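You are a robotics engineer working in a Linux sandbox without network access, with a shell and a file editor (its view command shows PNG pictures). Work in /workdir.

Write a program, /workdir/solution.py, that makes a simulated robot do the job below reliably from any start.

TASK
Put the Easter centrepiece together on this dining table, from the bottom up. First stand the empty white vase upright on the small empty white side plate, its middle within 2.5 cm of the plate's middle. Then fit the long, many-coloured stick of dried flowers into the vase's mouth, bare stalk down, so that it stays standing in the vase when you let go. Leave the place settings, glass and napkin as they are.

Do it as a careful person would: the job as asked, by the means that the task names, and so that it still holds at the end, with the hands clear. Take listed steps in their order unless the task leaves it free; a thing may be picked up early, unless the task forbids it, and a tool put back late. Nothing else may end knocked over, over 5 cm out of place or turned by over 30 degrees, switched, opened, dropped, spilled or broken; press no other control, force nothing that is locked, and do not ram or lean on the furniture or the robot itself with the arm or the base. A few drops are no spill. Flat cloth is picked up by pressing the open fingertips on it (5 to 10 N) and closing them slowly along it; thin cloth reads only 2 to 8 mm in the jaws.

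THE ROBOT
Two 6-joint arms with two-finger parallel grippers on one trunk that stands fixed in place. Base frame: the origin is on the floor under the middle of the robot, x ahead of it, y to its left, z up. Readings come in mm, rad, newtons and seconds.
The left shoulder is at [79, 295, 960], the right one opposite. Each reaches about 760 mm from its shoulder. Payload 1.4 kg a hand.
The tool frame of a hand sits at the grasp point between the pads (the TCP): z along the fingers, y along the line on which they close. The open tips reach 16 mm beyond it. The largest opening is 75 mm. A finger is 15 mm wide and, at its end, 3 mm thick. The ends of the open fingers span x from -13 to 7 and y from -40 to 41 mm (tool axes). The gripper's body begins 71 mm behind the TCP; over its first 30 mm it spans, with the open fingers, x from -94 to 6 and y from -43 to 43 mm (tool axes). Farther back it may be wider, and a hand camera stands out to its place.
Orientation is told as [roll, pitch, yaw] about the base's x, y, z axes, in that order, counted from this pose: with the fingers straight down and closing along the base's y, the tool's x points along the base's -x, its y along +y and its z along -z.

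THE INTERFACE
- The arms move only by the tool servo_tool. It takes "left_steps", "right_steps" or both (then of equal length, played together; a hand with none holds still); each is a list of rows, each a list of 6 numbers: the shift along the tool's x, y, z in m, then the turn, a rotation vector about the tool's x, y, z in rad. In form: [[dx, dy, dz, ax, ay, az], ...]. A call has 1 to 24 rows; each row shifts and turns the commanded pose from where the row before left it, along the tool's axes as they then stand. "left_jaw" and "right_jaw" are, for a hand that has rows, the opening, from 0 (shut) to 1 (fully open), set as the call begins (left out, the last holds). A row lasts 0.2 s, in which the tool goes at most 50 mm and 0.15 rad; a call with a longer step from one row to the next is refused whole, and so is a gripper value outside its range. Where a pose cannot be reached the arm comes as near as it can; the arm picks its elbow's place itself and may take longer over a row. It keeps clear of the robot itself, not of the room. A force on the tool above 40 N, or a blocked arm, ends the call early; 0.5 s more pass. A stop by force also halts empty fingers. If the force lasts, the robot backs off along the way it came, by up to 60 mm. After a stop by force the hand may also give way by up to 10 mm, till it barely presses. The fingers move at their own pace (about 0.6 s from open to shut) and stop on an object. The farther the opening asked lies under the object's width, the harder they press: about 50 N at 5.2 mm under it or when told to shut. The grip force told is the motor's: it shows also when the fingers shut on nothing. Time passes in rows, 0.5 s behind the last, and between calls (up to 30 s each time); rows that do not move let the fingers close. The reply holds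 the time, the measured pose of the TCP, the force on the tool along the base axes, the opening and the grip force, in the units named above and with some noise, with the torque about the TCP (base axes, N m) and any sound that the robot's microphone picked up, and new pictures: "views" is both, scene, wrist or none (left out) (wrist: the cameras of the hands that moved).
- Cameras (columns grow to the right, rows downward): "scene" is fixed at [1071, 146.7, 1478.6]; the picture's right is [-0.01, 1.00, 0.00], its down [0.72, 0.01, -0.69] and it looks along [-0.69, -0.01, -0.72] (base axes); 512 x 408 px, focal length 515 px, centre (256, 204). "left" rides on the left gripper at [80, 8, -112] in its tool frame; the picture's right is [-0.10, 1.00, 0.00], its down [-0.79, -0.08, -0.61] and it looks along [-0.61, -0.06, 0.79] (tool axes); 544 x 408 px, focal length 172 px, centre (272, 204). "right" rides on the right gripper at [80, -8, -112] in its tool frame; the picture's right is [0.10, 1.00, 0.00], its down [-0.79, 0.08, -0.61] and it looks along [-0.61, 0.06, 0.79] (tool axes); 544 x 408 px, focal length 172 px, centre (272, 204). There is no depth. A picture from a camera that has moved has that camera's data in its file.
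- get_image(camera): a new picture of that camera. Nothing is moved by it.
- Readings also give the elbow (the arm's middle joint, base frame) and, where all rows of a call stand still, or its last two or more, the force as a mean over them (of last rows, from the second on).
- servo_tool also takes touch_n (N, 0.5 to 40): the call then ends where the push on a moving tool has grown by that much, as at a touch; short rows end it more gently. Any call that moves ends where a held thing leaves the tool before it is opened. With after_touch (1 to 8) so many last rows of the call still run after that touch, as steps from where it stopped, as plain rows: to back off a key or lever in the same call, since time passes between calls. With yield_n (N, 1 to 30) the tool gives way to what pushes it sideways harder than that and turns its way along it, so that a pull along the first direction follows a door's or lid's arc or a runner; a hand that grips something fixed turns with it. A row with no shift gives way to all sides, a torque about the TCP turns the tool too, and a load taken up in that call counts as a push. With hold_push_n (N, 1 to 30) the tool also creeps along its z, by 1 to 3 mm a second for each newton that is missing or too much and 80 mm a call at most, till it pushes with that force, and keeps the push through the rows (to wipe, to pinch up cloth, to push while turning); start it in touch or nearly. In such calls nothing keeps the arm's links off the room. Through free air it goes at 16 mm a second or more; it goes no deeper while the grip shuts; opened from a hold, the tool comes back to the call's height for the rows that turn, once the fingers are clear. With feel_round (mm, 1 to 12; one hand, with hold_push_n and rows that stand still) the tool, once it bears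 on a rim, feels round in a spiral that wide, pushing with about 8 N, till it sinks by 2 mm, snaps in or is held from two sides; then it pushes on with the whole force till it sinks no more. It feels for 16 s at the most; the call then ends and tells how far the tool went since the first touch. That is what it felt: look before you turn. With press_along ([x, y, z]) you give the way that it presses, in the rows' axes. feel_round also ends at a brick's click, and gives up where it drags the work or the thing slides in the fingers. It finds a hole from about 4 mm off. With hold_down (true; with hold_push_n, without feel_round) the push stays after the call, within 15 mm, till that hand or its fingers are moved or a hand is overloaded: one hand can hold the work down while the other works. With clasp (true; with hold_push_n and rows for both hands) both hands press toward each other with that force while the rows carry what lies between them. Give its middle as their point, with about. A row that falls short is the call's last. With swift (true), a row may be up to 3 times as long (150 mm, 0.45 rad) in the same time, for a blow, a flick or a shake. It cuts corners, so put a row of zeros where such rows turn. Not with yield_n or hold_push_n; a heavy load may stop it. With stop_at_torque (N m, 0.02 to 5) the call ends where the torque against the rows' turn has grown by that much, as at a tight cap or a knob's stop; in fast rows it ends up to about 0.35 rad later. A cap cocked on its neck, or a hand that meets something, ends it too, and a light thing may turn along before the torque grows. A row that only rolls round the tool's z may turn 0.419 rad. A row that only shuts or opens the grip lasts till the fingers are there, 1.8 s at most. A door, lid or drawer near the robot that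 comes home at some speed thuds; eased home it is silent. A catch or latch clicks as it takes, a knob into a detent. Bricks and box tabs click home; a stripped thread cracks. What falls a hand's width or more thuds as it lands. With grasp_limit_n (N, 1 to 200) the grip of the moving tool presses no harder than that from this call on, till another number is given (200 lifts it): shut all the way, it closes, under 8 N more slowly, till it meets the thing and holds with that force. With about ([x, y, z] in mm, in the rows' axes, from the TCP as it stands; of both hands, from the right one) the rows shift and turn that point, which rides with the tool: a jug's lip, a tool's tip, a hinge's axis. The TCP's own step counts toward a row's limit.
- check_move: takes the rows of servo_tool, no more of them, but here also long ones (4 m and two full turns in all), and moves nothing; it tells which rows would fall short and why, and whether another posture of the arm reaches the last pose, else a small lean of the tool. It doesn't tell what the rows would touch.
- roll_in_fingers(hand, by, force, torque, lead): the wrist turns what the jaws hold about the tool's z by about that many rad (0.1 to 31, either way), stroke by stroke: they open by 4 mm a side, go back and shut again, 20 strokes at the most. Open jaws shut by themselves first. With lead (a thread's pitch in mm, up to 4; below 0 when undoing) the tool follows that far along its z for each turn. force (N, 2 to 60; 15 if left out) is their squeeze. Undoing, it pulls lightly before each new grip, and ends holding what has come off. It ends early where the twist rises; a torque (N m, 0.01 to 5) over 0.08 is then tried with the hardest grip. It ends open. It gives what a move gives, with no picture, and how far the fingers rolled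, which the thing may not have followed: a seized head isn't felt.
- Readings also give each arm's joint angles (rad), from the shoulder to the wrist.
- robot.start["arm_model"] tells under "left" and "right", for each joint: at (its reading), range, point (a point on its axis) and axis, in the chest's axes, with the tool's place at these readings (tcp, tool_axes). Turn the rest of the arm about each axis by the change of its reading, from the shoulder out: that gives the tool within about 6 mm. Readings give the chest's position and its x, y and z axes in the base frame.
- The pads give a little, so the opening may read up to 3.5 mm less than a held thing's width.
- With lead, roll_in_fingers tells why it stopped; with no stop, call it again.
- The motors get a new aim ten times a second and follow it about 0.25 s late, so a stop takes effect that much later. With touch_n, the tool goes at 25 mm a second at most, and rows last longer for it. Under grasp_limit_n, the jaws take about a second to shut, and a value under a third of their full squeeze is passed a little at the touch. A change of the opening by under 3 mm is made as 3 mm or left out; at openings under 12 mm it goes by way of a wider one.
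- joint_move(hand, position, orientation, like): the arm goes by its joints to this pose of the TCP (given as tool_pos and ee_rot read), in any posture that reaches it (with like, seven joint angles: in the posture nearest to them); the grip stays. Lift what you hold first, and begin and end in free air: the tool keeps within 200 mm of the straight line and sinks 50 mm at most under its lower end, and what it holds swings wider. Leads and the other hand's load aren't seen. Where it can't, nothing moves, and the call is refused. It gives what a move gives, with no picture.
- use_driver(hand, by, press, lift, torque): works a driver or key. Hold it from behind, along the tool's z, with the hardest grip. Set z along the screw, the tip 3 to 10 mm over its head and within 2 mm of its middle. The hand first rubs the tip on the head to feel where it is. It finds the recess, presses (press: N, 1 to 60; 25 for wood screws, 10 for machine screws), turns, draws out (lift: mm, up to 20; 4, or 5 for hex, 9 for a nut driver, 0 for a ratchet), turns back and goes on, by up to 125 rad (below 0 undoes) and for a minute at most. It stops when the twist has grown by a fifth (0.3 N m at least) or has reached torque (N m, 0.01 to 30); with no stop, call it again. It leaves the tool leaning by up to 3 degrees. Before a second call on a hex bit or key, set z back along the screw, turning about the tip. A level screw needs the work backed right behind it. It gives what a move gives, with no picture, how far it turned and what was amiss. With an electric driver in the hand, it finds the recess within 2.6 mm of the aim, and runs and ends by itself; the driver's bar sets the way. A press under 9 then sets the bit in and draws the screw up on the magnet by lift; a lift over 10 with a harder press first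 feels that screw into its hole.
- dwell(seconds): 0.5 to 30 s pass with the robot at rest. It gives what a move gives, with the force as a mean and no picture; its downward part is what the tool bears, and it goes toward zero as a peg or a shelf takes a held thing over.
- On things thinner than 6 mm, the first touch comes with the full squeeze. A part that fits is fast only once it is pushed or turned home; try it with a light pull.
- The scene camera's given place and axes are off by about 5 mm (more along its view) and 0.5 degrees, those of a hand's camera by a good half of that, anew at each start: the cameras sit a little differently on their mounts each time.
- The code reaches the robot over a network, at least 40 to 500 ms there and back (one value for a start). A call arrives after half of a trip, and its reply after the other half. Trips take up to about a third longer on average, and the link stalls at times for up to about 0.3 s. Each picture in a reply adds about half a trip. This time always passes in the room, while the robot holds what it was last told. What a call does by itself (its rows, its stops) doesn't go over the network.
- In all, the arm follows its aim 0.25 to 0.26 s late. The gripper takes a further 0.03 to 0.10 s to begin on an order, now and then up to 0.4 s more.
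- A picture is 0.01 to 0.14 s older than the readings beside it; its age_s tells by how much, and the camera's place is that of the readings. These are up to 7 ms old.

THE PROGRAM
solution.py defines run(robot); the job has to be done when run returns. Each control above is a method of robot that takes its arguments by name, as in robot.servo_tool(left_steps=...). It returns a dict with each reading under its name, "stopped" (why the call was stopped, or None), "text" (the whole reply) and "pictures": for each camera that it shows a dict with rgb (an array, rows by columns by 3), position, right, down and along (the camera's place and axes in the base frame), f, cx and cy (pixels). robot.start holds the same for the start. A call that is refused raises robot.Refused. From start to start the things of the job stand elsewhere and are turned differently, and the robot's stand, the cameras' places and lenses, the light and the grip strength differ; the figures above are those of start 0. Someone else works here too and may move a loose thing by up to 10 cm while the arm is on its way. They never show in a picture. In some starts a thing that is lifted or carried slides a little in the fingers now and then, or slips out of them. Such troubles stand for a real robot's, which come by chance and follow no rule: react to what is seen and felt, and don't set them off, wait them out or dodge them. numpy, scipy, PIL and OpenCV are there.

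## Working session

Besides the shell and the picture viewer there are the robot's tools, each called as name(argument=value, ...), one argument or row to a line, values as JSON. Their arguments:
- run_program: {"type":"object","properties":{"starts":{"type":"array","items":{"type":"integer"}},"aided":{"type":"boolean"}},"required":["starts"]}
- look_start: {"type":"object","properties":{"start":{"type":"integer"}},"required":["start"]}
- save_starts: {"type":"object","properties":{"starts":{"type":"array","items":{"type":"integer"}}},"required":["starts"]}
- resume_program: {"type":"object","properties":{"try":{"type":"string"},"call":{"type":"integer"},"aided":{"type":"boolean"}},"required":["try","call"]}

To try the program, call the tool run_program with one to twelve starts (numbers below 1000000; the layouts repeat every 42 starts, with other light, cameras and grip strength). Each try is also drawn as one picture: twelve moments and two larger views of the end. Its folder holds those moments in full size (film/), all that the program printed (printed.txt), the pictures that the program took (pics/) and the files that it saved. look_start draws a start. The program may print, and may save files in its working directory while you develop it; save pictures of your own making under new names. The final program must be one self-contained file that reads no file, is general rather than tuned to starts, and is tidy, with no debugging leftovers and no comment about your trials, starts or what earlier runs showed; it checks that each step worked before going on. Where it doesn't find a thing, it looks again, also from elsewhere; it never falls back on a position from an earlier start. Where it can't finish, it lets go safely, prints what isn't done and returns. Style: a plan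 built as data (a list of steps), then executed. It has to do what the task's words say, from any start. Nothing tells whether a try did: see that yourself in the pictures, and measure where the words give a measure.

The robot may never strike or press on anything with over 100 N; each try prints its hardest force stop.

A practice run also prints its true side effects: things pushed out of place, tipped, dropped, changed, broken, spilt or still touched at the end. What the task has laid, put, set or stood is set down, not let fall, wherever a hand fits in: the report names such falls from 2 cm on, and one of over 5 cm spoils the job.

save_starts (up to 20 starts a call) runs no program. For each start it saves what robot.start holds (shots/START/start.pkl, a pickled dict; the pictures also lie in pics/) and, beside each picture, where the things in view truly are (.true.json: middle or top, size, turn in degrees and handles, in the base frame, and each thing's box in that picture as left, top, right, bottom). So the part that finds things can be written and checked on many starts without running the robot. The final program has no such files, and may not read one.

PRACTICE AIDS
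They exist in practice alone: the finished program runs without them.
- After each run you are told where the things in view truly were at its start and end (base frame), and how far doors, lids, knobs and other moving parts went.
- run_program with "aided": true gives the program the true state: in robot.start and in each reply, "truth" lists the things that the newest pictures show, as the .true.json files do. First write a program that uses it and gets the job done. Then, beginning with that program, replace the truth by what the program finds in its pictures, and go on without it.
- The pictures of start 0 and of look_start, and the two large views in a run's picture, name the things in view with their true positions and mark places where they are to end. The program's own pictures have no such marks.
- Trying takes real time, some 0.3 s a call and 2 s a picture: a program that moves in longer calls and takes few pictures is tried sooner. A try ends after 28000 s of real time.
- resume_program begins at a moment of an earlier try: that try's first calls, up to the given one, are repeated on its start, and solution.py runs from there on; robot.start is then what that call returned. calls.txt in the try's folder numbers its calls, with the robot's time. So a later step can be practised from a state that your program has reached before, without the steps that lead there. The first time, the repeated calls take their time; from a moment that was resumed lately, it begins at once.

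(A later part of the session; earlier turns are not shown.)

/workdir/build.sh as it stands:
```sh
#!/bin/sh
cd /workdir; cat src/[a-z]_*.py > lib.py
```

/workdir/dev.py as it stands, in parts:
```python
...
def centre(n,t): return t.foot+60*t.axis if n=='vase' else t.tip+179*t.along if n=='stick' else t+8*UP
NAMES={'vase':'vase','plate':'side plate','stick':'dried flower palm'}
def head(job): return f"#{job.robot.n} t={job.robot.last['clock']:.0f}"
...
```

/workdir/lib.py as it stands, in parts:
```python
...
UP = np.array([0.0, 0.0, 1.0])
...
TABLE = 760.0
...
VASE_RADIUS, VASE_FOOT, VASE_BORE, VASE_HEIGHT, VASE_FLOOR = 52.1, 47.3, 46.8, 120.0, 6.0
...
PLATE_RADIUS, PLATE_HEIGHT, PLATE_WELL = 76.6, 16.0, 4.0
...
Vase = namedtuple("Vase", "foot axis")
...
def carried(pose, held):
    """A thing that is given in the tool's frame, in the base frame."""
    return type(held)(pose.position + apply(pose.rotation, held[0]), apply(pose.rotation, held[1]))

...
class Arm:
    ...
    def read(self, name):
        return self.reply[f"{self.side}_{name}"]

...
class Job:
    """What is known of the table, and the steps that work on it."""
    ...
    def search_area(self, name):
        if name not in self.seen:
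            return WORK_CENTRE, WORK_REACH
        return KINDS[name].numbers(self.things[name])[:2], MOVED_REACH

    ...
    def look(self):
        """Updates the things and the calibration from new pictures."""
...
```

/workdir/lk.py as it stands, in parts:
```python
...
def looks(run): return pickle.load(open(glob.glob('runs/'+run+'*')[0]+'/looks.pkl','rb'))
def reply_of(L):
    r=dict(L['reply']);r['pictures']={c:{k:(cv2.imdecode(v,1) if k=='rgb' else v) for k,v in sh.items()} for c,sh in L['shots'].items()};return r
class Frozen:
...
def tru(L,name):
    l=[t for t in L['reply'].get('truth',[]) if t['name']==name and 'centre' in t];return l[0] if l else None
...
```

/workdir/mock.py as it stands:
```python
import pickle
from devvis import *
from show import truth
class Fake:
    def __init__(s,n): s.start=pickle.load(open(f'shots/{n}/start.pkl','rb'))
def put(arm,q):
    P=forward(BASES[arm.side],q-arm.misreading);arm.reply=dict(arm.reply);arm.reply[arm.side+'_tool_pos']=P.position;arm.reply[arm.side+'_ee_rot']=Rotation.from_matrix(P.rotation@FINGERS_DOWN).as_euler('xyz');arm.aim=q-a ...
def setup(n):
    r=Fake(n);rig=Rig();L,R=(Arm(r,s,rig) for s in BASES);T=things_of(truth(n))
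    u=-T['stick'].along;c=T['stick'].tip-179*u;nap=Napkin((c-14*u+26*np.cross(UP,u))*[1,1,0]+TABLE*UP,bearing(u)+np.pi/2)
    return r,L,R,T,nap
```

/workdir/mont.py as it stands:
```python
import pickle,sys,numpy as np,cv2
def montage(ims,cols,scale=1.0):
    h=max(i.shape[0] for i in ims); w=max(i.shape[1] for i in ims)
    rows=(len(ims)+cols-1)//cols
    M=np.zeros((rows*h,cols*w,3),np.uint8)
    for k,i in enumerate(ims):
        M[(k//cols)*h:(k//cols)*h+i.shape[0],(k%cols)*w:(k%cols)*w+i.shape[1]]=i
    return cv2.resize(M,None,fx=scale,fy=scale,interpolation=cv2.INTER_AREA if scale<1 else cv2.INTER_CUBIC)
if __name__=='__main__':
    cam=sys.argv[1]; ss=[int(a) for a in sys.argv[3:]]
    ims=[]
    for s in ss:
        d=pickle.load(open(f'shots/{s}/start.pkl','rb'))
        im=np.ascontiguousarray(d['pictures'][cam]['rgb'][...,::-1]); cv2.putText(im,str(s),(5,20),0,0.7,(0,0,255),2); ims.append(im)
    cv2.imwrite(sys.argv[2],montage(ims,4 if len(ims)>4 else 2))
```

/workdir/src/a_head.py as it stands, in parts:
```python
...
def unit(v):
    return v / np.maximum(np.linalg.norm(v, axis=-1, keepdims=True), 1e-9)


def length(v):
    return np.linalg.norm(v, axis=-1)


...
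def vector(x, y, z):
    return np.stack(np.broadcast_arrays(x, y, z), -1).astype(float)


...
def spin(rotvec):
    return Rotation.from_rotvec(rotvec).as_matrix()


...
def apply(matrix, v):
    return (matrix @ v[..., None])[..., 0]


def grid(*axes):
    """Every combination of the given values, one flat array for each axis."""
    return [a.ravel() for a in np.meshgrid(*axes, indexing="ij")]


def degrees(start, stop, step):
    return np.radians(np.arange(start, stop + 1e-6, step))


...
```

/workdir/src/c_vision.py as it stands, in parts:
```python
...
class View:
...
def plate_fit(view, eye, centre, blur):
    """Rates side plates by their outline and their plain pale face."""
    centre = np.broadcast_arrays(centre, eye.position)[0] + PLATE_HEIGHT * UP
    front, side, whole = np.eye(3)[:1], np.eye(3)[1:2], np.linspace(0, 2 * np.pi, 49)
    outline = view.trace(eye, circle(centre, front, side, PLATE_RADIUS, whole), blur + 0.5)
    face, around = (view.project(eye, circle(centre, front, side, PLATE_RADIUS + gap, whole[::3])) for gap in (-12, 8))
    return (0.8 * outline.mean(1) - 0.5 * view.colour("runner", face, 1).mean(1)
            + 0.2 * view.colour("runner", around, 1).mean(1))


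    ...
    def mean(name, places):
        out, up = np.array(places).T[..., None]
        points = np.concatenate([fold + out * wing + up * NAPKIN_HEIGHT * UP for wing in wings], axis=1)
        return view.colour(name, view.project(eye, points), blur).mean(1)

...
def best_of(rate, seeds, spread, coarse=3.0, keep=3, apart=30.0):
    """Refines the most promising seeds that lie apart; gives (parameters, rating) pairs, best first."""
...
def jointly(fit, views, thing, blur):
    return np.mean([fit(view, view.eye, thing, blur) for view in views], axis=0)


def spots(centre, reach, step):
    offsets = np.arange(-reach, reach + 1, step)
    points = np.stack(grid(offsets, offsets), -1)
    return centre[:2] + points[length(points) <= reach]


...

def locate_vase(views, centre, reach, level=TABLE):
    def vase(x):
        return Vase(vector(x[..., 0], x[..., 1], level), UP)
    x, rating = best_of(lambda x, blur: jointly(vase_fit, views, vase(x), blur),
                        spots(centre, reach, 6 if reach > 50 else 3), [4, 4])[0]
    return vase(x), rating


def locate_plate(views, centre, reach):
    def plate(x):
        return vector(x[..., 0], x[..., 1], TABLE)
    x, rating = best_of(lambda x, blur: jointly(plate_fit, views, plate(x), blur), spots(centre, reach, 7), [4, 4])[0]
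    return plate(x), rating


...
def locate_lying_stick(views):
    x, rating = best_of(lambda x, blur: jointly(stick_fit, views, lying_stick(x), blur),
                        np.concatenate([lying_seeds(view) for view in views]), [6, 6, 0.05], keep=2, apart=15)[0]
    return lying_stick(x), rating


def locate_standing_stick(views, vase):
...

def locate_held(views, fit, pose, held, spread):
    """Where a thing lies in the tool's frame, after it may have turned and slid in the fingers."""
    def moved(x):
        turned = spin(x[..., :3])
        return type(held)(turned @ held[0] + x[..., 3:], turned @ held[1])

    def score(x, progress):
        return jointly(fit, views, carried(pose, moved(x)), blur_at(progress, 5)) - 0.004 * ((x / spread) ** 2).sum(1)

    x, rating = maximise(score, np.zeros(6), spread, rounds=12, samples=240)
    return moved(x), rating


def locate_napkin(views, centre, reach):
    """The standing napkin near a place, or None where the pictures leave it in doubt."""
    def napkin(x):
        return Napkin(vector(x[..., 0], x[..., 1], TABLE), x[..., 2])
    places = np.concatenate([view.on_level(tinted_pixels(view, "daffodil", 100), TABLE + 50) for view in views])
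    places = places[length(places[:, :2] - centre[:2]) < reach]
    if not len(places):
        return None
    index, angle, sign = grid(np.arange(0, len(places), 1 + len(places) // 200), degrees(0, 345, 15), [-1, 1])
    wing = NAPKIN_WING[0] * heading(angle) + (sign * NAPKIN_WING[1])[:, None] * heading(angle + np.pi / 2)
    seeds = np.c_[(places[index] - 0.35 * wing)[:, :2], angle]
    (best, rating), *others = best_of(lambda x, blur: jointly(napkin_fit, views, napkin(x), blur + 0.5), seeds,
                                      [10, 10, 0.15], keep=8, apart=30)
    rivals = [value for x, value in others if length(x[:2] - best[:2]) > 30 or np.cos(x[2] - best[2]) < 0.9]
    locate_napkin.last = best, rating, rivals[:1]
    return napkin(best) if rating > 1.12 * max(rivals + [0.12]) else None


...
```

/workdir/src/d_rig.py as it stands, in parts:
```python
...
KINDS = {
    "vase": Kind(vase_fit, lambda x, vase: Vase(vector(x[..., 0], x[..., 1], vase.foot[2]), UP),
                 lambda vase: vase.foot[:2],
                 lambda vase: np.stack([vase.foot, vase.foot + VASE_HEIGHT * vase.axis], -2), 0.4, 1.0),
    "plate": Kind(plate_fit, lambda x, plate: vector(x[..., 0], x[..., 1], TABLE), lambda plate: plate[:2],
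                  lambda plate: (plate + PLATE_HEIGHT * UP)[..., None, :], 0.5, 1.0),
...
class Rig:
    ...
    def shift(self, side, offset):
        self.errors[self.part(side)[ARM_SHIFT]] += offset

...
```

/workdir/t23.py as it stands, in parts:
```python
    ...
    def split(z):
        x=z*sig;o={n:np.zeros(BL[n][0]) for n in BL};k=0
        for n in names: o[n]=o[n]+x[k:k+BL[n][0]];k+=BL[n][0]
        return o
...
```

```bash
cd /workdir && python3 - <<'E'
p='src/c_vision.py';s=open(p).read()
a=s.index('def locate_vase(');b=s.index('def locate_plate(')
s=s[:a]+'''def locate_vase(views, centre, reach):
    def vase(x):
        return Vase(vector(x[..., 0], x[..., 1], TABLE), UP)
    x, rating = best_of(lambda x, blur: jointly(vase_fit, views, vase(x), blur), spots(centre, reach, 6), [4, 4])[0]
    return vase(x), rating


def locate_vase_on_plate(views, centre):
    """Off the plate's middle the vase leans, with one side of its foot on the rising rim."""
    def vase(x):
        axis = unit(vector(x[..., 2], x[..., 3], 1))
        height = TABLE + PLATE_WELL + VASE_FOOT * length(axis[..., :2])
        return Vase(vector(x[..., 0] - VASE_HEIGHT * axis[..., 0], x[..., 1] - VASE_HEIGHT * axis[..., 1], height), axis)
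    mouths, leans = spots(centre, 18, 3), spots(np.zeros(2), 0.16, 0.08)
    mouth, lean = grid(np.arange(len(mouths)), np.arange(len(leans)))
    x, rating = best_of(lambda x, blur: jointly(vase_fit, views, vase(x), blur), np.c_[mouths[mouth], leans[lean]],
                        [3, 3, 0.04, 0.04], keep=2, apart=6)[0]
    return vase(x), rating


'''+s[b:]
a=s.index('def locate_held(');b=s.index('def locate_napkin(')
s=s[:a]+'''def locate_held(views, side, fit, pose, held, play):
    """Where a thing lies in the tool's frame after it may have swivelled and slid, and how far off the hand is.

    The hand's own camera shows the first; the other two show both together.
    """
    spread = np.r_[0.025, play.swivel / 8, 0.025, play.slide / 5, 1.5, play.slide / 5, 5, 5, 5]

    def moved(x):
        turned = spin(x[..., :3])
        return type(held)(apply(turned, held[0] + x[..., 3:6]), turned @ held[1])

    def ratings(x, blur):
        origin, axis = carried(pose, moved(x))
        return np.array([fit(view, view.eye, type(held)(origin + x[:, 6:] * (view.camera != side), axis), blur)
                         for view in views])

    swivel, slide = grid(np.arange(-play.swivel, play.swivel, 0.03), np.linspace(-play.slide, play.slide, 9))
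    seeds = np.c_[np.outer(swivel, [0, 1, 0]), np.outer(slide, held[1]), np.zeros((len(slide), 3))]
    x, _ = best_of(lambda x, blur: ratings(x, blur).mean(0) - 0.006 * np.log1p((x / spread) ** 2).sum(1),
                   seeds, spread * [1, 0.5, 1, 1, 1, 1, 1, 1, 1], coarse=5, keep=2, apart=0.1)[0]
    locate_held.last = np.round(ratings(x[None], 1)[:, 0], 2), np.round(x[:3], 2), np.round(x[3:])
    return moved(x), x[6:], ratings(x[None], 1).max()


'''+s[b:]
s=s.replace('''def spots(centre, reach, step):
    offsets = np.arange(-reach, reach + 1, step)
    points = np.stack(grid(offsets, offsets), -1)
    return centre[:2] + points[length(points) <= reach]''','''def spots(centre, reach, step):
    offsets = np.arange(-reach, reach + step / 2, step)
    points = np.stack(grid(offsets, offsets), -1)
    return centre[:2] + points[length(points) <= 1.01 * reach]''')
open(p,'w').write(s)

p='src/d_rig.py';s=open(p).read()
s=s.replace("lambda x, vase: Vase(vector(x[..., 0], x[..., 1], vase.foot[2]), UP),","lambda x, vase: Vase(vector(x[..., 0], x[..., 1], vase.foot[2]), vase.axis),")
open(p,'w').write(s)
E
sh build.sh; cat > t27.py <<'E'
# replay the looks of old runs in sequence with the new filter; per-view ratings and held fits
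from lk import *
from collections import namedtuple
Play=namedtuple('Play','swivel slide')
PL={'vase':Play(0.4,16),'stick':Play(1.2,32)}
NAMES={'vase':'vase','plate':'side plate','stick':'dried flower palm'}
def centre(n,t): return t.foot+60*t.axis if n=='vase' else t.tip+179*t.along if n=='stick' else t+8*UP
def loc(self,views):
        found = {"plate": locate_plate(views, *self.search_area("plate"))}
        if self.holding != "vase":
            vase, rating = found["vase"] = locate_vase(views, *self.search_area("vase"))
            if length(vase.foot - found["plate"][0]) < PLATE_RADIUS:
                found["vase"] = locate_vase_on_plate(views, vase.foot)
        if self.holding != "stick":
            found["stick"] = locate_lying_stick(views)
            if "vase" in found:
                found["stick"] = max(found["stick"], locate_standing_stick(views, found["vase"][0]), key=lambda f: f[1])
        self.found=found
        return found
Job.locate=loc
for a in sys.argv[1:]:
    run,last=a.split(':');LL=looks(run);job=Job(Frozen(reply_of(LL[0])));was=None
    for L in LL:
        if L['n']>int(last): break
        job.robot.start=reply_of(L);job.holding=L['holding'];job.look();o=[]
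        for n,(t,r) in job.found.items():
            tr=tru(L,NAMES[n]);o.append(f"{n} {np.array([KINDS[n].fit(v,v.eye,t,1)[0] for v in job.views])} {np.round(centre(n,t)-tr['centre']).astype(int) if tr else ''}"+(f" tilt {np.degrees(np.arccos(t.axis[2])):.0f}/{tr and tr['tilt']}" if n=='vase' and t.foot[2]>761 else ''))
        print(run[4:],L['n'],*o)
        if job.holding:
            arm=job.arms[L['side']];n=job.holding
            if was!=n: held=L['held']
            held,off,r=locate_held(job.views,arm.side,KINDS[n].fit,arm.pose,held,PL[n]);job.rig.shift(arm.side,off);th=carried(arm.pose,held);tr=tru(L,NAMES[n])
            print('      HELD',n,*locate_held.last,'err',np.round(centre(n,th)-tr['centre']),'tilt %.0f'%np.degrees(np.arccos(th[1][2]) if n=='vase' else np.arcsin(th[1][2])),tr['tilt'],'w',arm.read('width'))
        was=job.holding
    print([v.camera for v in job.views],flush=True)
E
(python3 t27.py 012_start2:59 012_start0:100 > /tmp/a.txt & python3 t27.py 012_start6:80 > /tmp/b.txt; wait); cat /tmp/a.txt /tmp/b.txt
```

```text
start2 1 plate [0.79 0.62 0.41] [ 5 -2  0] vase [0.65 0.42 0.35] [ 3 -3  0] stick [0.74 0.13 0.31] [2 0 0]
start2 4 plate [0.73 0.71 0.49] [ 3 -4  0] vase [0.48 0.52 0.59] [3 0 0] stick [0.36 0.21 0.33] [ 4 -6  0]
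start2 6 plate [0.79 0.9  0.2 ] [ 1 -2  0] vase [0.68 0.54 0.31] [ 0 -1  0] stick [0.73 0.75 0.  ] [-1 -2  0]
start2 8 plate [0.9  0.89 0.2 ] [ 0 -4  0] vase [0.75 0.56 0.41] [-1 -3  0] stick [0.73 0.77 0.  ] [-2 -3  0]
start2 10 plate [0.87 0.89 0.64] [ 0 -4  0] vase [0.77 0.58 0.65] [-1 -4  0] stick [0.74 0.75 0.44] [-1 -3  0]
start2 12 plate [0.88 0.89 0.2 ] [ 0 -5  0] vase [0.81 0.56 0.49] [ 0 -5  0] stick [0.75 0.77 0.  ] [-2 -4  0]
start2 14 plate [0.9  0.89 0.2 ] [ 0 -5  0] vase [0.61 0.54 0.46] [ 0 -7  0] stick [0.74 0.77 0.  ] [-2 -4  0]
start2 25 plate [0.68 0.61 0.06] [ 0 -6  0] stick [0.41 0.66 0.  ] [-2 -4  0]
      HELD vase [0.6  0.52 0.37] [ 0.    0.   -0.07] [ -0.  -5.   1. -11. -20.   7.] err [ 0. -6.  2.] tilt 4 4 w 4.5
start2 34 plate [0.71 0.57 0.31] [ 0 -6  0] vase [0.59 0.56 0.39] [-1 -9  1] tilt 10/8 stick [0.39 0.73 0.  ] [-2 -4  0]
start2 36 plate [0.67 0.56 0.46] [-1 -7  0] vase [0.75 0.62 0.46] [ 0 -6  1] tilt 9/8 stick [0.38 0.72 0.3 ] [-2 -5  0]
start2 39 plate [0.72 0.56 0.37] [ 0 -6  0] vase [0.75 0.63 0.36] [ 1 -6  1] tilt 9/8 stick [0.35 0.59 0.28] [0 1 0]
start2 41 plate [0.7  0.55 0.25] [ 1 -5  0] vase [0.68 0.62 0.28] [ 2 -4  0] tilt 8/8 stick [0.36 0.49 0.44] [ 0 -3  0]
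start2 47 plate [0.7  0.63 0.47] [ 0 -5  0] vase [0.81 0.63 0.56] [ 1 -4  0] tilt 8/8
      HELD stick [0.16 0.27 0.38] [ 0.   -0.62 -0.  ] [ 3. -0.  1. -2.  4.  3.] err [-1. -5. -0.] tilt 36 37 w 25.1
start2 50 plate [0.69 0.65 0.2 ] [ 0 -6  0] vase [0.75 0.68 0.25] [ 1 -5  1] tilt 9/8
      HELD stick [0.58 0.2  0.23] [ 0.01  0.02 -0.02] [ 5.  0. -0. -2.  2. -6.] err [-2. -5.  1.] tilt 64 115 w 25.1
start2 56 plate [0.69 0.66 0.2 ] [-1 -6  0] vase [0.81 0.68 0.24] [ 0 -5  0] tilt 8/8 stick [0.02 0.16 0.  ] [-14 133 762]
['scene', 'right', 'left']
start0 1 plate [0.35 0.33 0.43] [-12  -1   0] vase [0.39 0.35 0.26] [-9  3  0] stick [ 0.15  0.13 -0.08] [-16   0   0]
start0 4 plate [0.88 0.83 0.53] [-4  0  0] vase [0.71 0.67 0.68] [-3  1  0] stick [0.63 0.59 0.26] [-10   3   0]
start0 6 plate [0.88 0.9  0.2 ] [-4  2  0] vase [0.71 0.65 0.54] [-2  1  0] stick [0.77 0.78 0.  ] [-5  2  0]
start0 8 plate [0.91 0.88 0.2 ] [-4  1  0] vase [0.61 0.61 0.51] [-3  2  0] stick [0.77 0.79 0.  ] [-6  2  0]
start0 17 plate [0.7  0.66 0.23] [-3  1  0] stick [0.6  0.63 0.  ] [-6  2  0]
      HELD vase [0.64 0.5  0.53] [0.03 0.01 0.  ] [-7. -4.  3.  3.  1. -2.] err [-2.  1.  2.] tilt 1 0 w 10.5
start0 24 plate [0.7  0.64 0.33] [-3  0  0] vase [0.71 0.64 0.55] [-4  1  1] tilt 1/0 stick [0.6  0.57 0.  ] [-6  2  0]
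start0 26 plate [0.71 0.63 0.31] [-3  1  0] vase [0.74 0.7  0.46] [-5  2  1] tilt 1/0 stick [0.53 0.55 0.4 ] [-7  3  0]
start0 29 plate [0.69 0.63 0.42] [-4  0  0] vase [0.74 0.72 0.46] [-5  2  1] tilt 1/0 stick [0.57 0.56 0.46] [-10  -1   0]
start0 31 plate [0.7  0.6  0.37] [-4  1  0] vase [0.72 0.72 0.32] [-4  3  1] tilt 2/0 stick [0.57 0.45 0.48] [-6  3  0]
start0 37 plate [0.7  0.68 0.48] [-6  2  0] vase [0.77 0.75 0.56] [-5  2  1] tilt 1/0
      HELD stick [0.53 0.23 0.27] [ 0.01 -0.01 -0.02] [ 0. -2.  1.  0.  1.  3.] err [-5.  4.  3.] tilt 1 0 w 25.4
start0 40 plate [0.76 0.65 0.2 ] [-5  1  0] vase [0.7  0.76 0.25] [-5  2  1] tilt 1/0
      HELD stick [0.24 0.12 0.22] [ 0.    0.03 -0.01] [-0. -1.  1.  2.  1. -0.] err [4. 0. 5.] tilt 76 79 w 25.4
start0 46 plate [0.73 0.7  0.2 ] [-5  2  0] vase [0.72 0.7  0.25] [-6  1  1] tilt 1/0 stick [0.08 0.1  0.38] [0 1 2]
start0 49 plate [0.7  0.63 0.54] [-3  2  0] vase [0.67 0.59 0.48] [-4  3  1] tilt 1/0 stick [0.08 0.05 0.39] [2 5 2]
['scene', 'right', 'left']
start6 1 plate [0.73 0.76 0.6 ] [ 9 -8  0] vase [0.49 0.28 0.16] [ 7 -8  0] stick [0.67 0.56 0.36] [  8 -10   0]
start6 4 plate [0.51 0.43 0.23] [ 9 -6  0] vase [0.17 0.4  0.42] [ 5 -6  0] stick [0.22 0.15 0.04] [12  0  0]
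start6 6 plate [0.36 0.8  0.2 ] [ 1 -7  0] vase [0.85 0.66 0.49] [-2 -6  0] stick [0.55 0.66 0.  ] [ 0 -7  0]
start6 8 plate [0.39 0.89 0.2 ] [-1 -8  0] vase [0.73 0.52 0.32] [-2 -6  0] stick [0.71 0.61 0.  ] [-1 -8  0]
start6 16 plate [0.39 0.88 0.2 ] [-1 -8  0] vase [0.83 0.66 0.54] [-2 -5  0] stick [0.68 0.63 0.  ] [-2 -8  0]
start6 18 plate [0.84 0.82 0.36] [-2 -7  0] vase [0.83 0.73 0.73] [-3 -6  0] stick [0.71 0.64 0.44] [ 0 -8  0]
start6 20 plate [0.35 0.9  0.2 ] [-2 -9  0] vase [0.87 0.68 0.54] [-3 -6  0] stick [0.64 0.64 0.  ] [-2 -8  0]
start6 22 plate [0.43 0.9  0.2 ] [-2 -9  0] vase [0.84 0.57 0.37] [-3 -6  0] stick [0.72 0.63 0.  ] [-3 -9  0]
start6 33 plate [0.49 0.52 0.11] [ -1 -10   0] stick [0.72 0.28 0.  ] [-2 -9  0]
      HELD vase [0.62 0.66 0.36] [ 0.05 -0.17 -0.05] [  2.   1.  10.  22.  10. -10.] err [-1. -8.  1.] tilt 9 9 w 3.9
start6 40 plate [0.51 0.52 0.15] [ -2 -11   0] vase [0.71 0.68 0.44] [-1 -9  0] tilt 12/11 stick [0.72 0.31 0.  ] [-2 -9  0]
start6 42 plate [0.55 0.53 0.43] [ -2 -10   0] vase [0.66 0.77 0.55] [-1 -9  0] tilt 11/11 stick [0.7  0.32 0.25] [-3 -8  0]
start6 44 plate [0.53 0.53 0.28] [ -2 -11   0] vase [0.63 0.78 0.61] [ -2 -10   0] tilt 11/11 stick [0.71 0.3  0.11] [-1 -9  0]
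start6 46 plate [0.55 0.53 0.23] [ -1 -10   0] vase [0.59 0.5  0.4 ] [ -2 -10   0] tilt 11/11 stick [0.73 0.29 0.  ] [ 0 -9  0]
start6 54 plate [0.59 0.58 0.23] [-1 -9  0] stick [0.71 0.28 0.13] [ -2 -10   0]
      HELD vase [0.58 0.57 0.43] [ 0.   -0.2   0.01] [-12.   0.  -2. -15.   3.  -1.] err [-1. -9. -0.] tilt 10 10 w 9.9
start6 57 plate [0.57 0.67 0.2 ] [ -3 -10   0] stick [0.72 0.3  0.32] [-2 -9  0]
      HELD vase [0.54 0.53 0.42] [-0.01 -0.05  0.  ] [-0. -0.  1. -0. -1. -0.] err [-2. -9. -1.] tilt 3 2 w 9.6
start6 66 plate [0.62 0.65 0.39] [-2 -9  0] vase [0.57 0.76 0.51] [-2 -9  0] tilt 0/0 stick [0.71 0.31 0.4 ] [-2 -9  0]
start6 68 plate [0.62 0.66 0.33] [-3 -9  0] vase [0.63 0.83 0.45] [-2 -8  0] tilt 1/0 stick [0.72 0.3  0.37] [-3 -9  0]
start6 70 plate [0.5  0.63 0.18] [-2 -9  0] vase [0.45 0.82 0.23] [-2 -8  0] tilt 1/0 stick [0.43 0.23 0.16] [  0 -11   0]
start6 72 plate [0.39 0.66 0.19] [-2 -9  0] vase [0.4  0.87 0.25] [-2 -9  1] tilt 1/0 stick [0.39 0.22 0.17] [  0 -10   0]
['scene', 'right', 'left']
```

```bash
cd /workdir && cat >> t27.py <<'E'
E
sed -e 's/^        was=job.holding/        if job.holding: job.arm=arm;job.held=held;job.rig.place(job.views);IM+=pictures(job)[::2]\n        was=job.holding/' -e 's/^Job.locate=loc/Job.locate=loc;IM=[]/' t27.py > t28.py; echo "cv2.imwrite('v/c.png',montage(IM,4,0.9))" >> t28.py; python3 t28.py 012_start2:25 012_start6:57 >/dev/null
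```

```text
(no output)
```

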